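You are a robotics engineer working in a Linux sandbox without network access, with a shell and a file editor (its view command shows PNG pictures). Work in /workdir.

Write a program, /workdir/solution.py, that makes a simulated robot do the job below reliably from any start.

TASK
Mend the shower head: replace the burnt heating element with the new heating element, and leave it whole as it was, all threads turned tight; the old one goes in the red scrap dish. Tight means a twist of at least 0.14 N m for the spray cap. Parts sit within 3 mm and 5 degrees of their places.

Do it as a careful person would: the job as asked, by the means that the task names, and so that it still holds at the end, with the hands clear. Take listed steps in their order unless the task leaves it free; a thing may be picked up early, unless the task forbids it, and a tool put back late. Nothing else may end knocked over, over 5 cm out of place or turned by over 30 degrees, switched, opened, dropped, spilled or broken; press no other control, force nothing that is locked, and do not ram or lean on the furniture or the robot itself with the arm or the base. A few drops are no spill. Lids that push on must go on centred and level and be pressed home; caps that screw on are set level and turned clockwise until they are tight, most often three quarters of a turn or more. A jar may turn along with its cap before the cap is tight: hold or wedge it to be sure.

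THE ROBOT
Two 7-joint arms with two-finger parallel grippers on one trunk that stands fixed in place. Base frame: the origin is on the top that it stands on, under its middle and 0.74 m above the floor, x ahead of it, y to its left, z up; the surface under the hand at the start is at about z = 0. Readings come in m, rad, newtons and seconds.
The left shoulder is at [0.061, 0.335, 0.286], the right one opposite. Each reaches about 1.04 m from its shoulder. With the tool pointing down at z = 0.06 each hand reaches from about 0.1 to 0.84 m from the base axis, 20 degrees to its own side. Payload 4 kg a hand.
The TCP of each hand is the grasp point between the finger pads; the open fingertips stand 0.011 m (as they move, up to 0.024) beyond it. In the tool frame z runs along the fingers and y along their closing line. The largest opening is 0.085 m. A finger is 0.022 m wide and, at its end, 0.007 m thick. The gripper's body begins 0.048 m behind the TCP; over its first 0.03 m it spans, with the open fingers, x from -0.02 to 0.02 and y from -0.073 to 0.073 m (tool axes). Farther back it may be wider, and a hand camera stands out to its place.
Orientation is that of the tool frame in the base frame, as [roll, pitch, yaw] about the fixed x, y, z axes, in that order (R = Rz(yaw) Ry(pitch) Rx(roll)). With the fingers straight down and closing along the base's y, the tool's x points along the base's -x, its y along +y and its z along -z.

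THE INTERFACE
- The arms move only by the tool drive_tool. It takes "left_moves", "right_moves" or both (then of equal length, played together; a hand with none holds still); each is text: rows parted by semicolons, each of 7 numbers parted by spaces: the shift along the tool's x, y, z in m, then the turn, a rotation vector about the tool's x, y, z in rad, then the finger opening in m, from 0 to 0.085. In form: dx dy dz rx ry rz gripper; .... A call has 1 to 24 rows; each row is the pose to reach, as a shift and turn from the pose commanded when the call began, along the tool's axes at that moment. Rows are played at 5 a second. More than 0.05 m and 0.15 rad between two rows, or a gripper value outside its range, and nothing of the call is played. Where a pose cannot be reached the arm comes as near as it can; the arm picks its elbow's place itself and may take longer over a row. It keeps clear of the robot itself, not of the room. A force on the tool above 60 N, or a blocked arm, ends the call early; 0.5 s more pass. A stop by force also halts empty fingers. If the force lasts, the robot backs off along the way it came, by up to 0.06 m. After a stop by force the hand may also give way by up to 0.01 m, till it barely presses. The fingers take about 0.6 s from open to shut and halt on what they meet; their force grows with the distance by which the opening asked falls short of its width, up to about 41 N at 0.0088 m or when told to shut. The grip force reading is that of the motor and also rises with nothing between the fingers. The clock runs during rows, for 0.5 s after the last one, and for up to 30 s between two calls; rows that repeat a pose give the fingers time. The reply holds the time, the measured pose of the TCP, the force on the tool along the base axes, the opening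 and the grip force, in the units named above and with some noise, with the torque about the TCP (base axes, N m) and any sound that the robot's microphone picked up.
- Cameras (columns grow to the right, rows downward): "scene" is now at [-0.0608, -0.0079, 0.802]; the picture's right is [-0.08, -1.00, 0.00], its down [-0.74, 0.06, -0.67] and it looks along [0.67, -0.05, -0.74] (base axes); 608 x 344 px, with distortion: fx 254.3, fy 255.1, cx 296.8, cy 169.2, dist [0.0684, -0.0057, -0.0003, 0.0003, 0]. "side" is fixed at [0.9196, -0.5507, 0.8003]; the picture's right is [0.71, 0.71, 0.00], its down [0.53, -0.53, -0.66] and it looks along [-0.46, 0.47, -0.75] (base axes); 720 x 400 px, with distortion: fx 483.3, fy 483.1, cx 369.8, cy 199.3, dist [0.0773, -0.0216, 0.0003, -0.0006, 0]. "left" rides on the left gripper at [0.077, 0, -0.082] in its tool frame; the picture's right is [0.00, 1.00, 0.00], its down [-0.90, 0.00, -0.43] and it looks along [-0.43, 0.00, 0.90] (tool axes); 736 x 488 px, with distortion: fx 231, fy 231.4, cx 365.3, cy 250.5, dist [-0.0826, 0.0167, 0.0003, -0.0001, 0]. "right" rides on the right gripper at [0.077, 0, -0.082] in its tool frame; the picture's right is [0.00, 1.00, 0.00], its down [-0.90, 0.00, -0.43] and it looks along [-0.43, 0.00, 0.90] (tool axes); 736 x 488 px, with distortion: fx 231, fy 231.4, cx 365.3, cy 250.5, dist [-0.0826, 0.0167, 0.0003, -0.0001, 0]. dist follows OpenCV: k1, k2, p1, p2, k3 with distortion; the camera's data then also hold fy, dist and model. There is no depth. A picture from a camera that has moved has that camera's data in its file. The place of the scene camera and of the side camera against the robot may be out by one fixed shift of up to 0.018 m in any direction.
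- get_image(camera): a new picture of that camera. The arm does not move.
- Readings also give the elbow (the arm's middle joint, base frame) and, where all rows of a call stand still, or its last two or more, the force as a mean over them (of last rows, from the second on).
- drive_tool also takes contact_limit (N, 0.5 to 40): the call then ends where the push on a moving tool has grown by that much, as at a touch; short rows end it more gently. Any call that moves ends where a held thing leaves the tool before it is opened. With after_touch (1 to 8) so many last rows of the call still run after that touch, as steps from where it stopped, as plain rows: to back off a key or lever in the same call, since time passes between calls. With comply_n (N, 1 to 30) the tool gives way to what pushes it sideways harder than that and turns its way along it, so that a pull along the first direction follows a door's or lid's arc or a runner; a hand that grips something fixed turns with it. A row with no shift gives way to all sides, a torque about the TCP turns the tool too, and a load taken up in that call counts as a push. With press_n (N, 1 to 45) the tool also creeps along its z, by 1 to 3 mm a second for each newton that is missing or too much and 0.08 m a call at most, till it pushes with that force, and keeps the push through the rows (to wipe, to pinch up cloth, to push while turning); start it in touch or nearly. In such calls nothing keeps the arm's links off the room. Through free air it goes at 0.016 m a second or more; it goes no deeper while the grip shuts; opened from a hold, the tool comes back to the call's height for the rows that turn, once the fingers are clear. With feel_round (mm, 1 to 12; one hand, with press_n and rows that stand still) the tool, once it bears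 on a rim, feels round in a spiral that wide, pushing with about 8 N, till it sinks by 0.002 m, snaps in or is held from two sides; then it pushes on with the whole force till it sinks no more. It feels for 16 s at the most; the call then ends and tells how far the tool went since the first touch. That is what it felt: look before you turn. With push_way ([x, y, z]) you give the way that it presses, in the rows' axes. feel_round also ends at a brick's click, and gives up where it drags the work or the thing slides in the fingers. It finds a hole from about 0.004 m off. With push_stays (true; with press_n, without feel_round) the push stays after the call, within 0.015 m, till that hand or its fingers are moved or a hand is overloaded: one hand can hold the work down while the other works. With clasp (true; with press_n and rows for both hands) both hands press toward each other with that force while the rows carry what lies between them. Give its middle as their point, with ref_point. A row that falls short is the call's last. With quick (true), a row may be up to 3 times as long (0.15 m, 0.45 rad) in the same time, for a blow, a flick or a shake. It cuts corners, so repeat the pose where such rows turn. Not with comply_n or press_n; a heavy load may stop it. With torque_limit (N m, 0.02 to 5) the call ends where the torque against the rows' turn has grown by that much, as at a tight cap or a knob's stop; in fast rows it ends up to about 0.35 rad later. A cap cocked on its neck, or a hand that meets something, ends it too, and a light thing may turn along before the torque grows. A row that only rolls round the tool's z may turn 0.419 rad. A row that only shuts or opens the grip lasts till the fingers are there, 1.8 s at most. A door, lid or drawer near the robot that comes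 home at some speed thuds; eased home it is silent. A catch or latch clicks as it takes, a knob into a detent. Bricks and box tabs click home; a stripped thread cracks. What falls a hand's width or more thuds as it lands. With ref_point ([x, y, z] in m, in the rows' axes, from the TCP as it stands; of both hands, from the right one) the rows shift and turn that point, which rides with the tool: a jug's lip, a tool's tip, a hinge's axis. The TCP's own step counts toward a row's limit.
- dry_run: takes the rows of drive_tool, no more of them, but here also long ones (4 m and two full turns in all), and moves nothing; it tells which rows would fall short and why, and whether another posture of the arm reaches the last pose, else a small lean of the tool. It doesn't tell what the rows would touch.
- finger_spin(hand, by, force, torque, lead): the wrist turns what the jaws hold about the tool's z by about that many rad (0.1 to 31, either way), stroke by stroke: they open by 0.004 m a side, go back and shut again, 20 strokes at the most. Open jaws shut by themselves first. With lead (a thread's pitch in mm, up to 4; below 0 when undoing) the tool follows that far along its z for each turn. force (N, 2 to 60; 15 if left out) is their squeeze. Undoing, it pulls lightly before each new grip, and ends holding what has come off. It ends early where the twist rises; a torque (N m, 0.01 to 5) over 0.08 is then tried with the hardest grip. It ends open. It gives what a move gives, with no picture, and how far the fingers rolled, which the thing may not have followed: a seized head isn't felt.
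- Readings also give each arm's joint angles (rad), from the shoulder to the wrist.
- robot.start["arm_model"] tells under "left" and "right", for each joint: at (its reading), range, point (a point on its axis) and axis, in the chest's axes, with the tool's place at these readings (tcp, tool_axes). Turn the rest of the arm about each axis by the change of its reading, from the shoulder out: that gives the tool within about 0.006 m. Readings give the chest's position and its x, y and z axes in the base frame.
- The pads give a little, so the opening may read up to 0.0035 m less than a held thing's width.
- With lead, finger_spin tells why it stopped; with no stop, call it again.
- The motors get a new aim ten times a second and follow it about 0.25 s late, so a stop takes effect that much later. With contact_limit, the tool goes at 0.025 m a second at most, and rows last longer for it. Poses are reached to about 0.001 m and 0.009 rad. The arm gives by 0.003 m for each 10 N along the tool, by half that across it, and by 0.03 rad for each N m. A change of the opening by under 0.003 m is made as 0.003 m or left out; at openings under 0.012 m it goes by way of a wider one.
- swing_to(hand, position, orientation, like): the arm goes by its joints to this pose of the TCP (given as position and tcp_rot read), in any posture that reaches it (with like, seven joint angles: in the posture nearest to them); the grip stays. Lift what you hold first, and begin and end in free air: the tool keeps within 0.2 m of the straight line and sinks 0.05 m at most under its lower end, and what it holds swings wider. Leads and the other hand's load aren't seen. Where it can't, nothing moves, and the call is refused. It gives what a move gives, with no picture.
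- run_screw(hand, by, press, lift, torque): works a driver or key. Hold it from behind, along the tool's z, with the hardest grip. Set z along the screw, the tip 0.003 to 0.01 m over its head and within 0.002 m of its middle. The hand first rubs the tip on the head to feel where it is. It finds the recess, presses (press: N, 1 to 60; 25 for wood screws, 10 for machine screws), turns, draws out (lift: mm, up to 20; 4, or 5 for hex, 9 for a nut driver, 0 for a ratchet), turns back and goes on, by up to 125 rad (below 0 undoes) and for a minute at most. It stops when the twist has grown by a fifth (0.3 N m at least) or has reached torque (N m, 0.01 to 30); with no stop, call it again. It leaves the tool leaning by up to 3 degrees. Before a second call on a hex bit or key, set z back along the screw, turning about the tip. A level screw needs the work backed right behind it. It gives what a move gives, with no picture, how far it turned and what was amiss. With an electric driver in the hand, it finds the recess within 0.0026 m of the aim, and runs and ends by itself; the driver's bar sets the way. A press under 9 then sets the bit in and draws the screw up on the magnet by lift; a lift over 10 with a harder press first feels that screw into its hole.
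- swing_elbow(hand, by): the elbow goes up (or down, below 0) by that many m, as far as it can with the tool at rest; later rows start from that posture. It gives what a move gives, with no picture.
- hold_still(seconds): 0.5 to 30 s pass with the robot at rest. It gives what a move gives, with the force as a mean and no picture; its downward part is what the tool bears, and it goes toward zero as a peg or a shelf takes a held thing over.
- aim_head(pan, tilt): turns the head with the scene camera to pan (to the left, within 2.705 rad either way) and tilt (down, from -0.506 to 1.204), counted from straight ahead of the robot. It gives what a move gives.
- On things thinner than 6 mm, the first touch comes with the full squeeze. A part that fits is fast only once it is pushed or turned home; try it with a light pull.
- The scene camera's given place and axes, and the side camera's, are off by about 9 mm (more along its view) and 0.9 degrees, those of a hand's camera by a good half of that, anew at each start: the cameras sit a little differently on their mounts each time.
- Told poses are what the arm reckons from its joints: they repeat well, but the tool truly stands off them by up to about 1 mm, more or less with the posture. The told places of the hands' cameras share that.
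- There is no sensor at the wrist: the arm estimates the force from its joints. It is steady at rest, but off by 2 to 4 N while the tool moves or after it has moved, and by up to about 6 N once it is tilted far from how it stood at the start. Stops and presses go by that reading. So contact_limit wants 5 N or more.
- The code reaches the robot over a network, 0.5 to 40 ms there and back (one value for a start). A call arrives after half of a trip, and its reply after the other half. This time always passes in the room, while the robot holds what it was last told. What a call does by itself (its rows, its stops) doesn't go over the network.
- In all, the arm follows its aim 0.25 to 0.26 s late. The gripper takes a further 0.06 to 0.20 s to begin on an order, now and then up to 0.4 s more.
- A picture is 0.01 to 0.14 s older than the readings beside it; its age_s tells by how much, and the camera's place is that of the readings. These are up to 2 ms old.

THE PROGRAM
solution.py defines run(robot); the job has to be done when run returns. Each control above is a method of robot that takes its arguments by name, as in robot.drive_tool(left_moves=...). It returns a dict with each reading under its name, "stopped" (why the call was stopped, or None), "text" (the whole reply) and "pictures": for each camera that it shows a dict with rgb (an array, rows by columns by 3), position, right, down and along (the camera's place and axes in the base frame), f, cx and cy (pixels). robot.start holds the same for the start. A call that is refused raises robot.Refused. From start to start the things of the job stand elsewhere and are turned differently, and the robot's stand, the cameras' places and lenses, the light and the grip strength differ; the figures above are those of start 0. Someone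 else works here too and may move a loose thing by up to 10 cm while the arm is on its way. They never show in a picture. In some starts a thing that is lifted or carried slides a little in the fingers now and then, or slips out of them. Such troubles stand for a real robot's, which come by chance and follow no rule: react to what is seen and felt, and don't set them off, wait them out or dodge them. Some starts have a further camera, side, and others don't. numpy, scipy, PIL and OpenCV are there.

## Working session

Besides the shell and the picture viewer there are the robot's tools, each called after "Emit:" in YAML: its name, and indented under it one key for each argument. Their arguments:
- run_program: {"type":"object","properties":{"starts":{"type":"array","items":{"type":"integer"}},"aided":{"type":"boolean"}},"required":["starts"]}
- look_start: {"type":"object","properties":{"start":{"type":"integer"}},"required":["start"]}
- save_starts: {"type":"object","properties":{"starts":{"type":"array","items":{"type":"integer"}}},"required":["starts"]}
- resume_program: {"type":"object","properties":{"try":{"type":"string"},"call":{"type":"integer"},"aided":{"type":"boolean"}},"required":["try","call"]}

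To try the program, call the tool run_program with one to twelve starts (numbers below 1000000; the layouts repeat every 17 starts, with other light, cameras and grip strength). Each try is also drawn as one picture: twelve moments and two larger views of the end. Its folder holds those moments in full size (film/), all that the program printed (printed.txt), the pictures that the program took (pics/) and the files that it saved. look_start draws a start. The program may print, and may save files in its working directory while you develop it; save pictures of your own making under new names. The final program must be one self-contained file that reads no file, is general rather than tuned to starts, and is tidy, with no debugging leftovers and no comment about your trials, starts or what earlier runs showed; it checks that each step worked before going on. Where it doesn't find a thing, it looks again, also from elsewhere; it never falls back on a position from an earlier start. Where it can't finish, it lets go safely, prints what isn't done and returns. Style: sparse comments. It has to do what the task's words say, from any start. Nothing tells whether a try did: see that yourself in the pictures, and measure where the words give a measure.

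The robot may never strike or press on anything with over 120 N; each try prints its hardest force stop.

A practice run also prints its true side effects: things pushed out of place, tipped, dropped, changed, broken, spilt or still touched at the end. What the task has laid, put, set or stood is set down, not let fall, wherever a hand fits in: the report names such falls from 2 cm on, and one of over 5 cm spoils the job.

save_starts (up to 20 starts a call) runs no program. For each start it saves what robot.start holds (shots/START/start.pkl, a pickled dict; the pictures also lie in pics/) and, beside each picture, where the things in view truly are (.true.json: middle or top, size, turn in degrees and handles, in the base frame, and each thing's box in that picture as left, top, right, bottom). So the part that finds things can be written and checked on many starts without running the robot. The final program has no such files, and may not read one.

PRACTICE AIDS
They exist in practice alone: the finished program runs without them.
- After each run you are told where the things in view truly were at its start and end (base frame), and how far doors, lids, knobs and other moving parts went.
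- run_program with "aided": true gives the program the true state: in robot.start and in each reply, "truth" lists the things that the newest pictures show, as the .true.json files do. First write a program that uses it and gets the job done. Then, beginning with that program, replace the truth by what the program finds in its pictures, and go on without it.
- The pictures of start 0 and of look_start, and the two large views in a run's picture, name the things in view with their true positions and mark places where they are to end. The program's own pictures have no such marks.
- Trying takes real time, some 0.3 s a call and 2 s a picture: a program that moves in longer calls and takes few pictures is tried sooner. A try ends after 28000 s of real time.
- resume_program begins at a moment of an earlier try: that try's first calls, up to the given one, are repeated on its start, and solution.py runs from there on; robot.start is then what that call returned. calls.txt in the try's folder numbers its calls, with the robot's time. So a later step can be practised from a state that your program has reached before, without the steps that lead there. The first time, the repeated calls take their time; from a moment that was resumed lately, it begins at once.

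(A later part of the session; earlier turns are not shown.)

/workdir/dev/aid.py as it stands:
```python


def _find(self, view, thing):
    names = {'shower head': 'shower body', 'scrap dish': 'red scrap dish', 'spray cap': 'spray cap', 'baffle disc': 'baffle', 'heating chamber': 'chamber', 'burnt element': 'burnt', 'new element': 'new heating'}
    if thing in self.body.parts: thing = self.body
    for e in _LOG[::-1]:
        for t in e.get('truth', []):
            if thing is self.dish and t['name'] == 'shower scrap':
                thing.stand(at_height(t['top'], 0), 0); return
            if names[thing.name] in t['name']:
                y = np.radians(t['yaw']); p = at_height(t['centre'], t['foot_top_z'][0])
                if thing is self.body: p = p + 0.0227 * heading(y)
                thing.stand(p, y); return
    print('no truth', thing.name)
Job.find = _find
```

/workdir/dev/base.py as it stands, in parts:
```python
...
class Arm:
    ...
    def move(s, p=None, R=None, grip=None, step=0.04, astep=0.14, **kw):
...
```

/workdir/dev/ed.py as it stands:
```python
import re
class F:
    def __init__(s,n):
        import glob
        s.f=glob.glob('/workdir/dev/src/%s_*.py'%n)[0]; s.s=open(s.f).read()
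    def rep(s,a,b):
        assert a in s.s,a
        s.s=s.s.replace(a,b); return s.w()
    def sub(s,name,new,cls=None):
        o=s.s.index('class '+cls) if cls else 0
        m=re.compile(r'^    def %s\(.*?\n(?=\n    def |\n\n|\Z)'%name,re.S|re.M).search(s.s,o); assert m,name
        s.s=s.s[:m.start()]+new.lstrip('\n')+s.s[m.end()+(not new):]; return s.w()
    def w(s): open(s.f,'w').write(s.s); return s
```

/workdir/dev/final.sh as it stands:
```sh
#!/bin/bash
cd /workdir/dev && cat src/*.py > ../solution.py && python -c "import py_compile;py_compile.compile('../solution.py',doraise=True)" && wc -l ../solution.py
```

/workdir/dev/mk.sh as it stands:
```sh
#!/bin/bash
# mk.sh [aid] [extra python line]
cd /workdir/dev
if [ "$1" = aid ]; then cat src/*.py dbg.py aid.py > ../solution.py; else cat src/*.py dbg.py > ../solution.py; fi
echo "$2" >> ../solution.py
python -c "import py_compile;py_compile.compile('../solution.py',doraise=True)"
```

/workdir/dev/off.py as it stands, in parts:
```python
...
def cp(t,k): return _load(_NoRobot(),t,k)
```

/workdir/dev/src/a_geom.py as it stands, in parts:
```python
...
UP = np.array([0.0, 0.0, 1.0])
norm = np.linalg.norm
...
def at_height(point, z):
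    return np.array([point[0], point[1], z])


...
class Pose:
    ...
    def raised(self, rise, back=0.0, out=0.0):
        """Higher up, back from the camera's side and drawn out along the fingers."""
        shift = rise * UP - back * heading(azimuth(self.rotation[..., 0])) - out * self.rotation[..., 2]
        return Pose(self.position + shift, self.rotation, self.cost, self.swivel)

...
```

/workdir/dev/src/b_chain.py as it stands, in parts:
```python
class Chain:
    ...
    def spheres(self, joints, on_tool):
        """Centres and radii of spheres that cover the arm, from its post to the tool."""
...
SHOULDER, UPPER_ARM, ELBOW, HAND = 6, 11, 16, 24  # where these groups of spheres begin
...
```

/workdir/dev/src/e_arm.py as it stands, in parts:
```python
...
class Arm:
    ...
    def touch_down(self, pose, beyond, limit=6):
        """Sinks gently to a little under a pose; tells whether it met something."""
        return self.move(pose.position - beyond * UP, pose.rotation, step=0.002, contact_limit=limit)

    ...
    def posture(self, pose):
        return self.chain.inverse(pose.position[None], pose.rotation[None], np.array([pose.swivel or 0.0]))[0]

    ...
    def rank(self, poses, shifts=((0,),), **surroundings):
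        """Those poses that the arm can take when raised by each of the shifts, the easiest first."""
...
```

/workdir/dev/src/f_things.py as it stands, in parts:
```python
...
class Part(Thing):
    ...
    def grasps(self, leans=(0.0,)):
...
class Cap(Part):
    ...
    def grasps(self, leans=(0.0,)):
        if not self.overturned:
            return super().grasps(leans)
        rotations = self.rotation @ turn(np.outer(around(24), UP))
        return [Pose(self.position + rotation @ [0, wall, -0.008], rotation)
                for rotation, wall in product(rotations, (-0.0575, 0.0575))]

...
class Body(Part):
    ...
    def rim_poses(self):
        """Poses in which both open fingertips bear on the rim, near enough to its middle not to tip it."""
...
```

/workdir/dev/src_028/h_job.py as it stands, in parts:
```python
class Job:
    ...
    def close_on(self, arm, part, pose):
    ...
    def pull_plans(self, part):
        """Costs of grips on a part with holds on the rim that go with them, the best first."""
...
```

```bash
cd /workdir/dev; nproc; cat > t52.py <<'E'
from off import *
import sys,time
for t in sys.argv[1:]:
    try: J=cp(t,7)
    except Exception as e: print(t,repr(e)); continue
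    part=J.chamber; arm=J.main
    t0=time.process_time(); plans=J.pull_plans(part); dt=time.process_time()-t0
    c,p,h=plans[0]
    phi=lambda p,h: round(np.degrees(np.arccos(min(1,abs(p.rotation[:,1]@h.rotation[:,1])))))
    contacts=J.contacts(); shifts = [(0.002,), (0.015, 0, 0.04)]; best={}
    rim=J.body.rim_poses()
    post = [v[..., :SHOULDER, :] if v.ndim > 1 else v[:SHOULDER] for v in arm.spheres()]
    holds = J.helper.rank(rim, shifts, opening=0.085, touch=contacts, beside=post)
    rim = [pose for pose in rim if any(hold.position is pose.position for hold in holds[:80])]
    for pose in arm.rank(part.grasps(), [(0,), (0.06,)], opening=part.opening, touch=contacts)[:30]:
        centres, radii = arm.spheres([arm.posture(pose.raised(rise)) for rise in (0, 0.03, 0.06)], part.opening)
        puller = centres.reshape(1, -1, 3), np.tile(radii, 3)
        for hold in J.helper.rank(rim, shifts, opening=0.085, touch=contacts, beside=puller):
            k=phi(pose,hold); best[k]=min(best.get(k,99),pose.cost+hold.cost)
    print(t,'%.1fs'%dt,'chosen phi',phi(p,h),'cost %.2f'%c,'lean %.2f'%np.arccos(-h.rotation[2,2]),{k:round(float(best[k]),2) for k in sorted(best)},flush=True)
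E
ls -d ../runs/054* ../runs/058* | xargs -n1 basename | OMP_NUM_THREADS=1 timeout 550 xargs -n1 -P4 python t52.py
```

```text
2
054_start192 0.1s chosen phi 0 cost 1.04 lean 1.05 {0: 1.04, 15: 1.59, 60: 1.6, 75: 1.28, 90: 1.28}
054_start193 0.1s chosen phi 0 cost 1.09 lean 1.15 {0: 1.09, 15: 1.6, 60: 1.62, 75: 1.38, 90: 1.38}
054_start191 0.2s chosen phi 0 cost 1.10 lean 1.15 {0: 1.1, 15: 1.61, 60: 1.62, 75: 1.33, 90: 1.33}
054_start190 0.2s chosen phi 0 cost 1.17 lean 0.90 {0: 1.17, 15: 1.68, 45: 2.36, 60: 1.59, 75: 1.39, 90: 1.39}
054_start195 FileNotFoundError(2, 'No such file or directory')
054_start194 0.1s chosen phi 0 cost 1.35 lean 1.15 {0: 1.35, 15: 1.84, 45: 2.26, 60: 1.85, 75: 1.58, 90: 1.58}
054_start196 0.2s chosen phi 0 cost 1.14 lean 1.15 {0: 1.14, 15: 1.63, 45: 2.18, 60: 1.58, 75: 1.3, 90: 1.3}
054_start197 0.2s chosen phi 0 cost 1.31 lean 1.05 {0: 1.31, 15: 1.82, 45: 2.39, 60: 1.89, 75: 1.64, 90: 1.56}
054_start198 0.1s chosen phi 0 cost 1.11 lean 1.15 {0: 1.11, 15: 1.6, 60: 1.55, 75: 1.24, 90: 1.23}
054_start199 0.1s chosen phi 0 cost 1.11 lean 1.15 {0: 1.11, 15: 1.59, 60: 1.54, 75: 1.23, 90: 1.22}
054_start200 0.1s chosen phi 0 cost 1.05 lean 1.05 {0: 1.05, 15: 1.57, 45: 2.27, 60: 1.54, 75: 1.26, 90: 1.26}
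054_start201 0.1s chosen phi 0 cost 1.06 lean 1.05 {0: 1.06, 15: 1.55, 45: 1.93, 60: 1.51, 75: 1.24, 90: 1.23}
058_start140 0.1s chosen phi 0 cost 1.14 lean 1.15 {0: 1.14, 15: 1.64, 60: 1.61, 75: 1.3, 90: 1.3}
058_start165 0.1s chosen phi 0 cost 1.13 lean 1.15 {0: 1.13, 15: 1.62, 60: 1.63, 75: 1.31, 90: 1.31}
058_start185 0.1s chosen phi 0 cost 1.11 lean 0.90 {0: 1.11, 15: 1.65, 45: 2.09, 60: 1.64, 75: 1.29, 90: 1.28}
058_start164 0.2s chosen phi 0 cost 1.13 lean 1.15 {0: 1.13, 15: 1.63, 45: 2.32, 60: 1.56, 75: 1.24, 90: 1.23}
058_start189 0.1s chosen phi 0 cost 1.13 lean 1.15 {0: 1.13, 15: 1.63, 45: 2.13, 60: 1.6, 75: 1.28, 90: 1.27}
058_start191 0.1s chosen phi 0 cost 1.15 lean 1.15 {0: 1.15, 15: 1.65, 60: 1.64, 75: 1.33, 90: 1.32}
058_start194 0.1s chosen phi 0 cost 1.35 lean 1.15 {0: 1.35, 15: 1.84, 45: 2.26, 60: 1.85, 75: 1.59, 90: 1.59}
```

```bash
cd /workdir/runs; python - <<'E'
import glob,numpy as np,collections
C=collections.Counter()
for f in sorted(glob.glob('0[3-6]*/calls.txt')):
    L=[l.split() for l in open(f) if l.strip()]
    if len(L)<300: continue
    t=np.array([float(l[1]) for l in L]); d=np.diff(t,prepend=0); o=[];k=0
    while k<len(L):
        j=k
        while j<len(L) and L[j][3]=='drive_tool' and 0.85<d[j]<1.05: j+=1
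        if j>k and 1.4<d[k-1]<2.4 and j+4<len(L) and all(L[j+i][3]=='drive_tool' for i in range(5)) and all(1.25<d[j+i]<1.45 for i in (1,2)): o.append(j-k)
        k=max(j,k+1)
    C[tuple(o)]+=1
    if o and max(o)>5: print(f,o)
print(sorted(C.items()))
E
grep -l "does not come off\|no hold on the rim" */printed.txt
```

```text
038_start123/calls.txt [6]
038_start127/calls.txt [7]
043_start123/calls.txt [6]
045_start123/calls.txt [6]
050_start161/calls.txt [7, 2]
053_start181/calls.txt [6]
054_start190/calls.txt [6]
054_start191/calls.txt [11]
054_start201/calls.txt [6]
058_start140/calls.txt [8]
064_start204/calls.txt [6]
064_start214/calls.txt [12]
[((), 97), ((1,), 1), ((2,), 7), ((4,), 2), ((5,), 5), ((5, 2), 1), ((6,), 7), ((7,), 1), ((7, 2), 1), ((8,), 1), ((11,), 1), ((12,), 1)]
028_start5/printed.txt
034_start111/printed.txt
064_start214/printed.txt
```

```bash
cd /workdir; cat > solution.py <<'E'
import numpy as np
from scipy.spatial.transform import Rotation as Ro
def show(k, s):
    print(k, *[s.get(k) for k in ('left_position', 'left_force', 'right_position', 'right_force', 'right_wrist_torque', 'stopped')], [l for l in s['text'].splitlines() if l.startswith('heard')])
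def run(robot):
    s = robot.start
    place = np.array(s['left_position'])
    for push in (38, 44):
        R = Ro.from_euler('xyz', s['left_tcp_rot']).as_matrix()
        back = ((place - s['left_position'] + 0.00015 * np.array(s['left_force'])) * [1, 1, 0]) @ R
        s = robot.drive_tool(left_moves=';'.join(['%.5f %.5f %.5f 0 0 0 0.085' % tuple(back)] * 4), press_n=push, push_way=(-R[2]).tolist())
        show(push, s)
    for k in range(10):
        s = robot.drive_tool(right_moves='0 0 -0.001 0 0 0 0; 0 0 -0.002 0 0 0 0')
        show(k, s)
        if 'pop' in s['text']: break
E
```

```text
(no output)
```

Emit:
resume_program:
  try: "064_start214"
  call: 148

```text
start 214: the program ran to its end; ended at 271 s after 7 calls; force stops 0; side effects: shower body is still touched; shower cup is still touched; picture: runs/070_start214/film.png
truly, at the start (base frame, m): shower body middle [0.318, -0.266, 0.033], turned -31.0 degrees; new heating element middle [0.558, -0.183, 0.026], turned -34.0 degrees; spray cap middle [0.338, -0.278, 0.084], turned -31.0 degrees; shower scrap top [0.124, -0.164, 0.004], turned 18.0 degrees; shower leaflet middle [0.356, 0.159, 0.133], turned 16.0 degrees; small green tray middle [0.558, -0.183, 0.006], turned -34.0 degrees
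truly, at the end (base frame, m): shower body middle [0.318, -0.268, 0.033], turned -30.0 degrees; baffle disc middle [0.63, -0.015, 0.008], turned -29.0 degrees; new heating element middle [0.558, -0.183, 0.026], turned -34.0 degrees; heating chamber middle [0.337, -0.279, 0.075], turned -30.0 degrees; spray cap middle [0.269, -0.075, 0.028], turned -166.0 degrees; shower scrap top [0.124, -0.164, 0.004], turned 18.0 degrees; small green tray middle [0.558, -0.183, 0.006], turned -34.0 degrees; red scrap dish middle [0.124, -0.164, 0.013], turned 18.0 degrees; shower leaflet middle [0.356, 0.159, 0.133], turned 16.0 degrees
38 [0.3546, -0.2516, 0.0786] [-0.9, 5.4, 38.0] [0.3387, -0.2767, 0.0907] [-0.7, 2.0, 1.9] [0.13, -0.12, -0.07] None []
44 [0.3547, -0.2516, 0.0785] [-0.7, 5.4, 45.0] [0.3387, -0.2767, 0.0907] [-0.6, 1.9, 1.9] [0.15, -0.11, -0.07] None []
0 [0.3547, -0.2516, 0.0785] [-0.2, 5.9, 45.1] [0.3387, -0.2767, 0.0907] [0.7, -0.3, -4.2] [0.16, -0.17, -0.07] None []
1 [0.3547, -0.2517, 0.0784] [-0.4, 5.5, 45.1] [0.3386, -0.2768, 0.0907] [1.6, -0.3, -11.6] [0.17, -0.2, -0.08] None []
2 [0.3547, -0.2517, 0.0784] [-0.6, 5.1, 45.0] [0.3386, -0.2768, 0.0907] [1.8, -0.6, -17.4] [0.14, -0.16, -0.07] None []
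3 [0.3545, -0.252, 0.0785] [-0.6, 5.0, 44.7] [0.3383, -0.277, 0.0908] [2.2, -0.3, -24.0] [0.06, -0.14, -0.14] None []
4 [0.3546, -0.2528, 0.0782] [1.4, 4.6, 43.8] [0.3385, -0.2778, 0.1008] [0.0, -1.6, -2.4] [0.27, -0.06, -0.03] None ['heard: pop']
```

```bash
cd /workdir; cp dev/solution_064.py solution.py; for r in 028_start5 034_start111; do echo == $r; head -20 runs/$r/printed.txt | cut -c1-200; done; for r in 028_start5 030_start5 033_start102 034_start111 035_start111 036_start111 037_start111 038_start111; do echo == $r; grep -n "bear_down(\|helper.*press_n" runs/$r/solution.py | cut -c1-170; done; grep -n "def forward" -A22 dev/src/b_chain.py
```

```text
== 028_start5
main left [(276, array([0.1049, 0.4351, 0.3257]))]
FAIL Trouble('the heating chamber does not come off') run:1020/pull:941
calls 146 pics 32 time 236.0 cpu 7.0
== 034_start111
   > 154 pull/hold_down/order stops so far: 1
   > 154 pull/hold_down/order stopped in row 8 (left hand): the arm was blocked; the commanded pose is now the measured one
   > 156 close_on/move/order stops so far: 1
   > 157 close_on/move/order stops so far: 1
   > 158 settle/move/order stops so far: 1
   > 159 close_on/grip/order stops so far: 1
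   > 160 pull/move/order stops so far: 1
   > 161 pull/move/order stops so far: 1
   > 162 pull/move/order stops so far: 1
   > 163 pull/move/order stops so far: 1
   > 164 pull/move/order stops so far: 1
   > 165 pull/move/order stops so far: 1
   > 166 pull/move/order stops so far: 1
   > 167 pull/move/order stops so far: 1
   > 168 pull/move/order stops so far: 1
   > 169 pull/move/order stops so far: 1
   > 170 pull/move/order stops so far: 1
   > 171 pull/move/order stops so far: 1
   > 172 touch_down/move/order stops so far: 1
  T@172 remove/pull
== 028_start5
== 030_start5
951:            helper.drive(np.zeros((8, 6)), press_n=40 if part is self.chamber else 25, push_way=(-UP @ helper.rotation).tolist(), push_stays=True)
== 033_start102
1396:                helper.drive(np.zeros((8, 6)), press_n=40 if part is self.chamber else 25, push_way=(-UP @ helper.rotation).tolist(), push_stays=True)
== 034_start111
1396:                helper.drive(np.zeros((8, 6)), press_n=40 if part is self.chamber else 25, push_way=(-UP @ helper.rotation).tolist(), push_stays=True)
== 035_start111
634:    def bear_down(self, force):
1409:                helper.bear_down(40 if part is self.chamber else 25)
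== 036_start111
635:    def bear_down(self, force):
1415:                helper.bear_down(32 if part is self.chamber else 20)
== 037_start111
== 038_start111
639:    def bear_down(self, force):
651:            self.bear_down(3)
1415:                if not (helper.touch_down(hold, 0.008) and helper.bear_down(32 if part is self.chamber else 20)):
1441:            self.main.bear_down(force)
18:    def forward(self, joints):
19-        rotation, shift = np.tile(np.eye(3), (len(joints), 1, 1)), 0
20-        points, axes = [], []
21-        for point, axis, angle in zip(self.points, self.axes, (joints - self.at).T):
22-            points.append(rotation @ point + shift)
23-            axes.append(rotation @ axis)
24-            rotation = rotation @ turn(np.outer(angle, axis))
25-            shift = points[-1] - rotation @ point
26-        return rotation @ self.tcp + shift, rotation @ self.tool, np.stack(points, 1), np.stack(axes, 1)
27-
28-    def inverse(self, position, rotation, swivel):
29-        """Elbow-up postures with the upper arm rolled by `swivel`; NaN where there is none."""
30-        (upper, fore, hand), (side, back) = self.lengths, self.offsets
31-        wrist = position - hand * rotation[:, :, 2] - self.shoulder
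32-        cos, sin = np.cos(swivel), np.sin(swivel)
33-        rest = (wrist ** 2).sum(1) - upper ** 2 - fore ** 2 - side ** 2 - back ** 2 - 2 * side * back * cos
34-        bend = rest / (2 * fore * np.hypot(upper, side * sin))
35-        elbow = np.arccos(bend.clip(-1, 1)) + np.arctan2(side * sin, upper)
36-        out = fore * np.sin(elbow)
37-        across = side + out * sin + back * cos
38-        ahead = np.sqrt(((wrist[:, :2] ** 2).sum(1) - across ** 2).clip(0))
39-        pitch = np.arctan2(ahead, wrist[:, 2]) - np.arctan2(out * cos - back * sin, upper + fore * np.cos(elbow))
40-        first = np.column_stack([azimuth(wrist) - np.arctan2(across, ahead), pitch, swivel])
```

```bash
cd /workdir/dev; python - <<'E'
from ed import F
h=F('h')
h.rep("""            for hold in self.helper.rank(rim, shifts, opening=0.085, touch=contacts, beside=puller)[:1]:
""","""            # Where both hands close along one line, a hard pull swings the body round in the fingers.
            alike = [part is self.chamber and abs(hold.rotation[:, 1] @ pose.rotation[:, 1]) > 0.9 for hold in rim]
            choices = [Pose(hold.position, hold.rotation, hold.cost + cost) for hold, cost in zip(rim, alike)]
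            for hold in self.helper.rank(choices, shifts, opening=0.085, touch=contacts, beside=puller)[:1]:
""")
h.rep("""            if part.fast:
                arm.move(arm.position + 0.002 * UP, step=0.002)
""","""            if part.fast and arm.position[2] < pose.position[2] + 0.007:
                arm.move(arm.position + 0.002 * UP, step=0.002)
""")
h.rep("arm.touch_down(arm, 0.024, 40)","arm.touch_down(pose, 0, 40)")
E
grep -n "home" src/h_job.py; sed -n '/^class Pose/,/^def /p' src/a_geom.py; ./mk.sh x "_STOP=9"
```

```text
16:        self.home = self.home_yaw = None
287:        if self.home is None:
288:            self.home_yaw = body.yaw
304:            if self.home is None:
305:                self.home, self.home_yaw = at_height(body.position, 0), body.yaw
312:        home = body.position if self.home is None else self.home
313:        if norm(body.position - home) > 0.02 or abs(wrap(body.yaw - self.home_yaw)) > 0.2:
316:            self.set_down(self.main, [(home + shift, self.home_yaw + angle, 9 * abs(angle) + 150 * norm(shift))
520:    def push_home(self, part):
588:            self.push_home(part)
class Pose:
    def __init__(self, position, rotation, cost=0.0, swivel=None):
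        self.position, self.rotation, self.cost, self.swivel = position, rotation, cost, swivel

    def raised(self, rise, back=0.0, out=0.0):
        """Higher up, back from the camera's side and drawn out along the fingers."""
        shift = rise * UP - back * heading(azimuth(self.rotation[..., 0])) - out * self.rotation[..., 2]
        return Pose(self.position + shift, self.rotation, self.cost, self.swivel)

    def moved(self, motion):
        return Pose(self.position + motion[:3], turn(motion[3:]) @ self.rotation)

    def gap(self, other):
        return norm(self.position - other.position) + 0.04 * norm(self.rotation - other.rotation)
```

Emit:
run_program:
  starts: [214,191,140,161,127]
  aided: true

```text
start 214: the program ran to its end; ended at 353 s after 207 calls; force stops 0; side effects: none; picture: runs/071_start214/film.png
truly, at the start (base frame, m): shower body middle [0.318, -0.266, 0.033], turned -31.0 degrees; new heating element middle [0.558, -0.183, 0.026], turned -34.0 degrees; spray cap middle [0.338, -0.278, 0.084], turned -31.0 degrees; shower scrap top [0.124, -0.164, 0.004], turned 18.0 degrees; shower leaflet middle [0.356, 0.159, 0.133], turned 16.0 degrees; small green tray middle [0.558, -0.183, 0.006], turned -34.0 degrees
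truly, at the end (base frame, m): shower body middle [0.318, -0.268, 0.033], turned -30.0 degrees; baffle disc middle [0.54, -0.015, 0.008], turned -29.0 degrees; new heating element middle [0.558, -0.183, 0.026], turned -34.0 degrees; spray cap middle [0.27, -0.075, 0.028], turned -104.0 degrees; burnt heating element middle [0.126, -0.161, 0.026], turned -113.0 degrees; shower scrap top [0.124, -0.164, 0.004], turned 18.0 degrees; red scrap dish middle [0.124, -0.164, 0.013], turned 18.0 degrees; shower leaflet middle [0.356, 0.159, 0.133], turned 16.0 degrees; guava middle [0.511, 0.736, 0.395], turned -90.0 degrees; small green tray middle [0.558, -0.183, 0.006], turned -34.0 degrees
truly, parts that move: kitchen light switch slides from 0 (shut) to 4 (open) mm: -0 at the start, -0 to -0 on the way, -0 at the end; syrup box flap turns from 0 (shut) to 150 (open) degrees: 4 at the start, 4 to 4 on the way, 4 at the end
cpu 16

start 191: the program ran to its end; ended at 461 s after 256 calls; force stops 0; side effects: none; picture: runs/071_start191/film.png
truly, at the start (base frame, m): shower body middle [0.611, -0.252, 0.033], turned -39.0 degrees; new heating element middle [0.872, -0.235, 0.026], turned 29.0 degrees; spray cap middle [0.629, -0.266, 0.084], turned -39.0 degrees; shower scrap top [0.428, -0.21, 0.004], turned 8.0 degrees; shower leaflet middle [0.672, 0.142, 0.133], turned -8.0 degrees; red scrap dish middle [0.428, -0.21, 0.013], turned 8.0 degrees
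truly, at the end (base frame, m): shower body middle [0.463, -0.047, 0.033], turned -37.0 degrees; baffle disc middle [0.329, 0.09, 0.008], turned -31.0 degrees; new heating element middle [0.63, -0.105, 0.022], turned 88.0 degrees; heating chamber middle [0.241, 0.015, 0.029], turned -40.0 degrees; spray cap middle [0.599, -0.225, 0.028], turned -170.0 degrees; burnt heating element middle [0.429, -0.211, 0.026], turned -68.0 degrees; shower scrap top [0.428, -0.21, 0.004], turned 8.0 degrees; red scrap dish middle [0.428, -0.21, 0.013], turned 8.0 degrees; shower leaflet middle [0.672, 0.142, 0.133], turned -8.0 degrees
truly, parts that move: kitchen light switch slides from 0 (shut) to 4 (open) mm: -0 at the start, -0 to -0 on the way, -0 at the end
cpu 45

start 140: the program ran to its end; ended at 439 s after 261 calls; force stops 0; side effects: none; picture: runs/071_start140/film.png
truly, at the start (base frame, m): shower body middle [0.611, -0.252, 0.033], turned -39.0 degrees; new heating element middle [0.872, -0.235, 0.026], turned 29.0 degrees; spray cap middle [0.629, -0.266, 0.084], turned -39.0 degrees; shower scrap top [0.428, -0.21, 0.004], turned 8.0 degrees; red scrap dish middle [0.428, -0.21, 0.013], turned 8.0 degrees; shower leaflet middle [0.672, 0.142, 0.133], turned -8.0 degrees
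truly, at the end (base frame, m): shower body middle [0.546, -0.248, 0.033], turned -65.0 degrees; baffle disc middle [0.69, -0.209, 0.008], turned -65.0 degrees; new heating element middle [0.614, -0.121, 0.022], turned -31.0 degrees; heating chamber middle [0.344, -0.089, 0.029], turned -65.0 degrees; spray cap middle [0.48, -0.044, 0.028], turned 154.0 degrees; burnt heating element middle [0.429, -0.211, 0.026], turned -45.0 degrees; shower scrap top [0.428, -0.21, 0.004], turned 8.0 degrees; red scrap dish middle [0.428, -0.21, 0.013], turned 8.0 degrees; shower leaflet middle [0.672, 0.142, 0.133], turned -8.0 degrees
truly, parts that move: kitchen light switch slides from 0 (shut) to 4 (open) mm: -0 at the start, -0 to -0 on the way, -0 at the end
cpu 30

start 161: the program ran to its end; ended at 421 s after 251 calls; force stops 0; side effects: none; picture: runs/071_start161/film.png
truly, at the start (base frame, m): shower body middle [0.616, -0.266, 0.033], turned -40.0 degrees; new heating element middle [0.829, -0.216, 0.026], turned 9.0 degrees; spray cap middle [0.634, -0.281, 0.084], turned -40.0 degrees; shower scrap top [0.426, -0.194, 0.004], turned 4.0 degrees; shower leaflet middle [0.654, 0.193, 0.133], turned 18.0 degrees; red scrap dish middle [0.426, -0.194, 0.013], turned 4.0 degrees
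truly, at the end (base frame, m): shower body middle [0.544, -0.263, 0.033], turned -66.0 degrees; baffle disc middle [0.375, -0.06, 0.008], turned -67.0 degrees; new heating element middle [0.675, -0.15, 0.022], turned 9.0 degrees; heating chamber middle [0.676, -0.24, 0.029], turned -68.0 degrees; spray cap middle [0.57, -0.075, 0.028], turned 144.0 degrees; burnt heating element middle [0.427, -0.195, 0.026], turned -68.0 degrees; shower scrap top [0.427, -0.194, 0.004], turned 4.0 degrees; red scrap dish middle [0.427, -0.194, 0.013], turned 4.0 degrees; small green tray middle [0.829, -0.216, 0.006], turned 9.0 degrees; shower leaflet middle [0.654, 0.193, 0.133], turned 18.0 degrees
truly, parts that move: kitchen light switch slides from 0 (shut) to 4 (open) mm: -0 at the start, -0 to -0 on the way, -0 at the end
cpu 30

start 127: the program ran to its end; ended at 516 s after 285 calls; force stops 0; side effects: none; picture: runs/071_start127/film.png
truly, at the start (base frame, m): shower body middle [0.616, -0.266, 0.033], turned -40.0 degrees; new heating element middle [0.829, -0.216, 0.026], turned 9.0 degrees; spray cap middle [0.634, -0.281, 0.084], turned -40.0 degrees; shower scrap top [0.426, -0.194, 0.004], turned 4.0 degrees; red scrap dish middle [0.426, -0.194, 0.013], turned 4.0 degrees; shower leaflet middle [0.654, 0.193, 0.133], turned 18.0 degrees
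truly, at the end (base frame, m): shower body middle [0.531, -0.297, 0.033], turned 36.0 degrees; baffle disc middle [0.496, -0.075, 0.008], turned 39.0 degrees; new heating element middle [0.555, -0.15, 0.022], turned -50.0 degrees; heating chamber middle [0.689, -0.286, 0.029], turned 37.0 degrees; spray cap middle [0.66, -0.105, 0.028], turned -100.0 degrees; burnt heating element middle [0.428, -0.192, 0.026], turned 68.0 degrees; shower scrap top [0.427, -0.194, 0.004], turned 4.0 degrees; red scrap dish middle [0.427, -0.194, 0.013], turned 4.0 degrees; small green tray middle [0.829, -0.216, 0.006], turned 9.0 degrees; shower leaflet middle [0.654, 0.193, 0.133], turned 18.0 degrees
truly, parts that move: kitchen light switch slides from 0 (shut) to 4 (open) mm: -0 at the start, -0 to -0 on the way, -0 at the end
   > 131 unscrew/move/order stopped in row 6 (right hand): the held thing left the tool; the commanded pose is now the measured one
  T@131 remove/unscrew/move/order
Trouble: the spray cap slipped out.
  locate 144 spray cap [ 0.557  -0.2832  0.0618] [-0.0003  0.0098  1.    ] 0.93
cpu 91
```

```bash
cd /workdir/dev; cat > pulls.py <<'E'
import sys,glob,pickle,numpy as np
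from scipy.spatial.transform import Rotation as Ro
for d in sorted(glob.glob('/workdir/runs/%03d*/log.pkl'%int(sys.argv[1]))):
    n=d.split('/')[3]
    S,L=pickle.load(open(d,'rb')); o=[]; k=0
    step=lambda e: e['who'][-3:]==['pull','move','order']
    while k<len(L):
        e=L[k]
        if step(e) and 'grip' in L[k-1]['who']:
            m='left' if 'left_moves' in e['args'] else 'right'; h={'left':'right','right':'left'}[m]
            j=k
            while j+1<len(L) and 'heard: pop' not in L[j]['text'] and step(L[j+1]): j+=1
            a,b=L[k-1],L[j-1]
            y=[Ro.from_euler('xyz',a[s+'_tcp_rot']).as_matrix()[:,1] for s in (m,h)]
            phi=np.degrees(np.arccos(min(1,abs(y[0]@y[1]))))
            o.append('@%d phi%3.0f n%d F%3.0f rise%4.1f hF%3.0f hd%4.1f side%3.0f%s |'%(k,phi,j-k+1,-b[m+'_force'][2],1e3*(b[m+'_position'][2]-a[m+'_position'][2]),b[h+'_force'][2],1e3*np.linalg.norm(np.subtract(b[h+'_position'],a[h+'_position'])),np.linalg.norm(L[k-2][m+'_force']),'' if 'heard: pop' in L[j]['text'] else ' NOPOP'))
            k=j
        k+=1
    if o: print(n,*o)
E
python pulls.py 71
```

```text
071_start127 @214 phi 90 n8 F 22 rise 1.0 hF 33 hd 1.5 side  1 | @263 phi 52 n2 F  1 rise 0.0 hF 19 hd 0.0 side  1 |
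071_start140 @184 phi 90 n6 F 20 rise 0.3 hF 32 hd 1.1 side  1 | @236 phi 11 n2 F  5 rise 0.0 hF 20 hd 0.0 side  1 |
071_start161 @174 phi 90 n7 F 20 rise 0.9 hF 32 hd 2.1 side  3 | @228 phi 22 n2 F  4 rise 0.0 hF 19 hd 0.0 side  2 |
071_start191 @178 phi 90 n8 F 28 rise 1.2 hF 34 hd 1.9 side  2 | @234 phi 20 n2 F  6 rise 0.0 hF 21 hd 0.0 side  2 |
071_start214 @139 phi 90 n5 F 22 rise 0.2 hF 32 hd 0.8 side  1 | @186 phi 90 n2 F  5 rise 0.0 hF 20 hd 0.0 side  2 |
```

```bash
cd /workdir/dev; python - <<'E'
from ed import F
h=F('h')
h.rep("""        if self.home is None:
            self.home_yaw = body.yaw
        sites""","        sites")
h.rep("""            if self.home is None:
                self.home, self.home_yaw = at_height(body.position, 0), body.yaw
""","")
h.rep("""        body = self.body
        home = body.position if self.home is None else self.home
""","""        body, home = self.body, self.home
""")
h.rep("""    def close_on(self, arm, part, pose):
""","""    def close_on(self, arm, part, pose):
        if self.home is None and part in (self.body, self.cap):
            self.home, self.home_yaw = at_height(self.body.position, 0), self.body.yaw
""")
E
diff <(cat src_062/*.py) <(cat src/*.py); cat ../runs/071_start214/steps.txt; echo
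./mk.sh x "
_RESUME=('071_start214',7)
def _STAGE(job):
    job.home = job.body.position + [0.0, 0.03, 0]
    orig = Job.pull_plans
    def once(self, part):
        Job.pull_plans = orig
        c, self.chamber = self.chamber, None
        try: return orig(self, part)
        finally: self.chamber = c
    Job.pull_plans = once
"
```

```text
1378a1379,1380
>         if self.home is None and part in (self.body, self.cap):
>             self.home, self.home_yaw = at_height(self.body.position, 0), self.body.yaw
1482,1483d1483
<         if self.home is None:
<             self.home_yaw = body.yaw
1499,1500d1498
<             if self.home is None:
<                 self.home, self.home_yaw = at_height(body.position, 0), body.yaw
1506,1507c1504
<         body = self.body
<         home = body.position if self.home is None else self.home
---
>         body, home = self.body, self.home
1658c1655,1658
<             for hold in self.helper.rank(rim, shifts, opening=0.085, touch=contacts, beside=puller)[:1]:
---
>             # Where both hands close along one line, a hard pull swings the body round in the fingers.
>             alike = [part is self.chamber and abs(hold.rotation[:, 1] @ pose.rotation[:, 1]) > 0.9 for hold in rim]
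>             choices = [Pose(hold.position, hold.rotation, hold.cost + cost) for hold, cost in zip(rim, alike)]
>             for hold in self.helper.rank(choices, shifts, opening=0.085, touch=contacts, beside=puller)[:1]:
1696c1696
<             if part.fast:
---
>             if part.fast and arm.position[2] < pose.position[2] + 0.007:
1700c1700
<             arm.touch_down(arm, 0.024, 40)
---
>             arm.touch_down(pose, 0, 40)
[(0, 0), (1, 10), (2, 44), (3, 58), (4, 58), (5, 58), (6, 95), (7, 116), (8, 163), (9, 207)]
```

Emit:
resume_program:
  try: "071_start214"
  call: 116
  aided: true

```text
start 214: the program ran to its end; ended at 711 s after 348 calls; force stops 0; side effects: none; picture: runs/072_start214/film.png
truly, at the start (base frame, m): shower body middle [0.318, -0.266, 0.033], turned -31.0 degrees; new heating element middle [0.558, -0.183, 0.026], turned -34.0 degrees; spray cap middle [0.338, -0.278, 0.084], turned -31.0 degrees; shower scrap top [0.124, -0.164, 0.004], turned 18.0 degrees; shower leaflet middle [0.356, 0.159, 0.133], turned 16.0 degrees; small green tray middle [0.558, -0.183, 0.006], turned -34.0 degrees
truly, at the end (base frame, m): shower body middle [0.319, -0.238, 0.033], turned -30.0 degrees; new heating element middle [0.339, -0.249, 0.058], turned -31.0 degrees; spray cap middle [0.339, -0.249, 0.084], turned -35.0 degrees; burnt heating element middle [0.126, -0.162, 0.026], turned 67.0 degrees; shower scrap top [0.124, -0.164, 0.004], turned 18.0 degrees; guava middle [0.511, 0.736, 0.395], turned -90.0 degrees
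truly, parts that move: kitchen light switch slides from 0 (shut) to 4 (open) mm: -0 at the start, -0 to -0 on the way, -0 at the end
  T@35 remove/pull
Trouble: the heating chamber does not come off.
   > 224 unload/bear_down/order stopped in row 4 (right hand): the held thing left the tool; the commanded pose is now the measured one
cpu 22
```

```bash
cd /workdir/dev; python pulls.py 72; python - <<'E'
import pickle,numpy as np
S,L=pickle.load(open('/workdir/runs/072_start214/log.pkl','rb'))
for k,e in enumerate(L[:75],1):
    t=[(x['centre'],x.get('tilt')) for x in e.get('truth',[]) if x['name']=='shower body']
    if 22<k<50 or (e['control']=='get_image'): print(k,e['who'][-3:-1],np.round(e['right_force']),e['right_position'][2],np.round(e['left_force']),t if e['control']=='get_image' else '')
E
```

```text
072_start214 @27 phi  1 n7 F 25 rise 4.1 hF 34 hd 2.4 side  2 NOPOP | @76 phi 90 n5 F 23 rise 0.8 hF 33 hd 0.5 side  0 | @124 phi 83 n2 F  7 rise 0.0 hF 19 hd 0.0 side  1 |
6 ['hold_down', 'look'] [ 0. -2. -2.] 0.1303 [ 1.  1. -1.] [([0.318, -0.267, 0.033], 0)]
11 ['watch_body', 'look'] [ 0. -1. -2.] 0.1304 [2. 0. 2.] [([0.318, -0.267, 0.033], 0)]
19 ['watch_body', 'look'] [ 0. -1. -2.] 0.1306 [-0.  5. 33.] [([0.318, -0.267, 0.033], 0)]
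23 ['settle', 'move'] [ 1. -1. -2.] 0.0899 [-0.  4. 33.] 
24 ['settle', 'move'] [ 1. -0. -2.] 0.0899 [-0.  4. 33.] 
25 ['settle', 'move'] [ 1. -1. -2.] 0.0903 [-0.  4. 32.] 
26 ['settle', 'move'] [ 1. -1. -2.] 0.0903 [-0.  4. 32.] 
27 ['close_on', 'grip'] [ 0. -1.  1.] 0.0904 [-0.  4. 32.] 
28 ['pull', 'move'] [ 2. -0. -5.] 0.0904 [ 0.  4. 32.] 
29 ['pull', 'move'] [  2.  -1. -12.] 0.0904 [ 0.  4. 32.] 
30 ['pull', 'move'] [  2.  -1. -18.] 0.0904 [ 0.  4. 32.] 
31 ['pull', 'move'] [  2.  -1. -24.] 0.091 [-1.  3. 32.] 
32 ['pull', 'move'] [  2.  -2. -24.] 0.093 [ 0.  4. 33.] 
33 ['pull', 'move'] [  2.  -1. -25.] 0.0945 [-0.  3. 34.] 
34 ['pull', 'move'] [  3.  -1. -25.] 0.0971 [ 1.  2. 34.] 
35 ['touch_down', 'move'] [ 0. -6. -8.] 0.0968 [ 0.  1. 33.] 
36 ['withdraw', 'grip'] [ 0.  0. -2.] 0.0968 [-4. -4. 29.] 
37 ['withdraw', 'move'] [-1.  0. -1.] 0.117 [-3. -1. 30.] 
38 ['withdraw', 'move'] [-1.  0. -2.] 0.166 [-4. -1. 30.] 
39 ['unload', 'bear_down'] [-1.  0. -2.] 0.1661 [-2. -1. 23.] 
40 ['unload', 'bear_down'] [-1.  0. -2.] 0.166 [-1. -2. 17.] 
41 ['unload', 'bear_down'] [-1.  0. -2.] 0.166 [-0. -2. 10.] 
42 ['unload', 'bear_down'] [-1.  0. -2.] 0.1659 [ 1. -1.  3.] 
43 ['withdraw', 'grip'] [-1.  0. -2.] 0.1659 [ 0. -2.  2.] 
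44 ['withdraw', 'move'] [-1.  0. -2.] 0.1659 [ 1. -0.  0.] 
45 ['withdraw', 'move'] [-1.  0. -2.] 0.1659 [ 1. -1. -0.] 
46 ['go', 'swing'] [-1.  0. -2.] 0.1659 [-1. -3. -0.] 
47 ['go', 'swing'] [-1.  0. -2.] 0.1659 [ 1. -2.  0.] 
48 ['go', 'swing'] [-1.  0. -2.] 0.1659 [ 0. -2.  1.] 
49 ['go', 'swing'] [-1.  0. -2.] 0.1659 [ 2. -2.  1.] 
53 ['hold_down', 'look'] [-0. -2. -2.] 0.1293 [ 2. -2.  1.] [([0.312, -0.273, 0.033], 0)]
55 ['hold_down', 'look'] [ 0. -1. -2.] 0.1299 [ 2. -2.  1.] [([0.312, -0.273, 0.033], 0)]
60 ['watch_body', 'look'] [ 0. -1. -2.] 0.13 [ 1. -0.  1.] [([0.312, -0.273, 0.033], 0)]
68 ['watch_body', 'look'] [ 0. -0. -2.] 0.1302 [ 0.  3. 33.] [([0.312, -0.273, 0.033], 0)]
```

```bash
cd /workdir/dev; python - <<'E'
from ed import F
F('h').rep("arm.touch_down(pose, 0, 40)","arm.touch_down(pose, 0.008, 40)")
import pickle,numpy as np
S,L=pickle.load(open('/workdir/runs/072_start214/log.pkl','rb'))
for k,e in enumerate(L,1):
    if 218<k<230: print(k,e['who'][-4:-1],np.round(e['right_force']),e['right_position'][2],e['right_grip_width'],[l for l in e['text'].splitlines() if l.startswith('heard')],[(x['name'][:9],x['centre'],x.get('tilt')) for x in e['truth'] if x['name'][:3] in ('hea','new')] if e['control']=='get_image' else '')
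E
./mk.sh x "
_RESUME=('071_start214',7); _STOP=8
def _STAGE(job):
    orig = Job.pull_plans
    def once(self, part):
        Job.pull_plans = orig
        c, self.chamber = self.chamber, None
        try: return orig(self, part)
        finally: self.chamber = c
    Job.pull_plans = once
"
```

```text
219 ['release', 'unload', 'bear_down'] [-1. -1. 31.] 0.1077 0.0211 [] 
220 ['release', 'unload', 'bear_down'] [-0. -1. 28.] 0.1078 0.0211 [] 
221 ['release', 'unload', 'bear_down'] [ 1. -1. 23.] 0.1079 0.0204 [] 
222 ['release', 'unload', 'bear_down'] [ 1. -0. 15.] 0.108 0.0199 [] 
223 ['release', 'unload', 'bear_down'] [ 1. -2. 10.] 0.1081 0.0197 [] 
224 ['release', 'unload', 'bear_down'] [-1.  1.  0.] 0.108 0.0221 [] 
225 ['push_home', 'release', 'grip'] [-1.  1. -0.] 0.108 0.0619 [] 
226 ['push_home', 'release', 'move'] [-1.  1. -0.] 0.1538 0.0619 [] 
227 ['mount', 'watch_body', 'look'] [-1.  1. -0.] 0.1538 0.0619 [] [('new heati', [0.327, -0.288, 0.058], 0), ('heating c', [0.327, -0.288, 0.065], 0)]
228 ['mount', 'take', 'grip'] [-1.  1. -1.] 0.1533 0.0401 [] 
229 ['approach', 'go', 'swing'] [ 0. -1. -2.] 0.1299 0.0401 [] 
```

Emit:
resume_program:
  try: "071_start214"
  call: 116
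  aided: true

```text
start 214: the program ran to its end; ended at 385 s after 104 calls; force stops 0; side effects: none; picture: runs/073_start214/film.png
truly, at the start (base frame, m): shower body middle [0.318, -0.266, 0.033], turned -31.0 degrees; new heating element middle [0.558, -0.183, 0.026], turned -34.0 degrees; spray cap middle [0.338, -0.278, 0.084], turned -31.0 degrees; shower scrap top [0.124, -0.164, 0.004], turned 18.0 degrees; shower leaflet middle [0.356, 0.159, 0.133], turned 16.0 degrees; small green tray middle [0.558, -0.183, 0.006], turned -34.0 degrees
truly, at the end (base frame, m): shower body middle [0.313, -0.273, 0.033], turned -37.0 degrees; baffle disc middle [0.54, -0.015, 0.008], turned -29.0 degrees; new heating element middle [0.558, -0.183, 0.026], turned -34.0 degrees; heating chamber middle [0.466, -0.301, 0.029], turned -42.0 degrees; spray cap middle [0.27, -0.075, 0.028], turned -104.0 degrees; burnt heating element middle [0.331, -0.287, 0.058], turned -37.0 degrees; shower scrap top [0.124, -0.164, 0.004], turned 18.0 degrees; small green tray middle [0.558, -0.183, 0.006], turned -34.0 degrees; red scrap dish middle [0.124, -0.164, 0.013], turned 18.0 degrees; guava middle [0.511, 0.736, 0.395], turned -90.0 degrees; yellow t-shirt middle [0.8, -0.088, 0.022], its own corners (two of the hem, then the upper outer ends) [[0.823, -0.139, 0.003], [0.794, -0.084, 0.002], [0.862, -0.056, 0.001], [0.685, -0.132, 0.002]], the middle of its top edge [0.765, -0.043, 0.002], 22% lying open
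truly, parts that move: kitchen light switch slides from 0 (shut) to 4 (open) mm: -0 at the start, -0 to -0 on the way, -0 at the end
  T@35 remove/pull
Trouble: the heating chamber does not come off.
cpu 9
```

```bash
cd /workdir/dev; python pulls.py 73; ./final.sh; python unused.py; awk 'length>120' ../solution.py | wc -l; cp -r src src_074; cat src/*.py | diff - ../solution.py && echo same
```

```text
073_start214 @27 phi  2 n7 F 24 rise 5.2 hF 32 hd 1.0 side  2 NOPOP | @79 phi 90 n5 F 24 rise 0.4 hF 33 hd 0.6 side  2 |
1849 ../solution.py
unused ['_', 'run']
span {'rotation'}
span {'rotation'}
0
same
```

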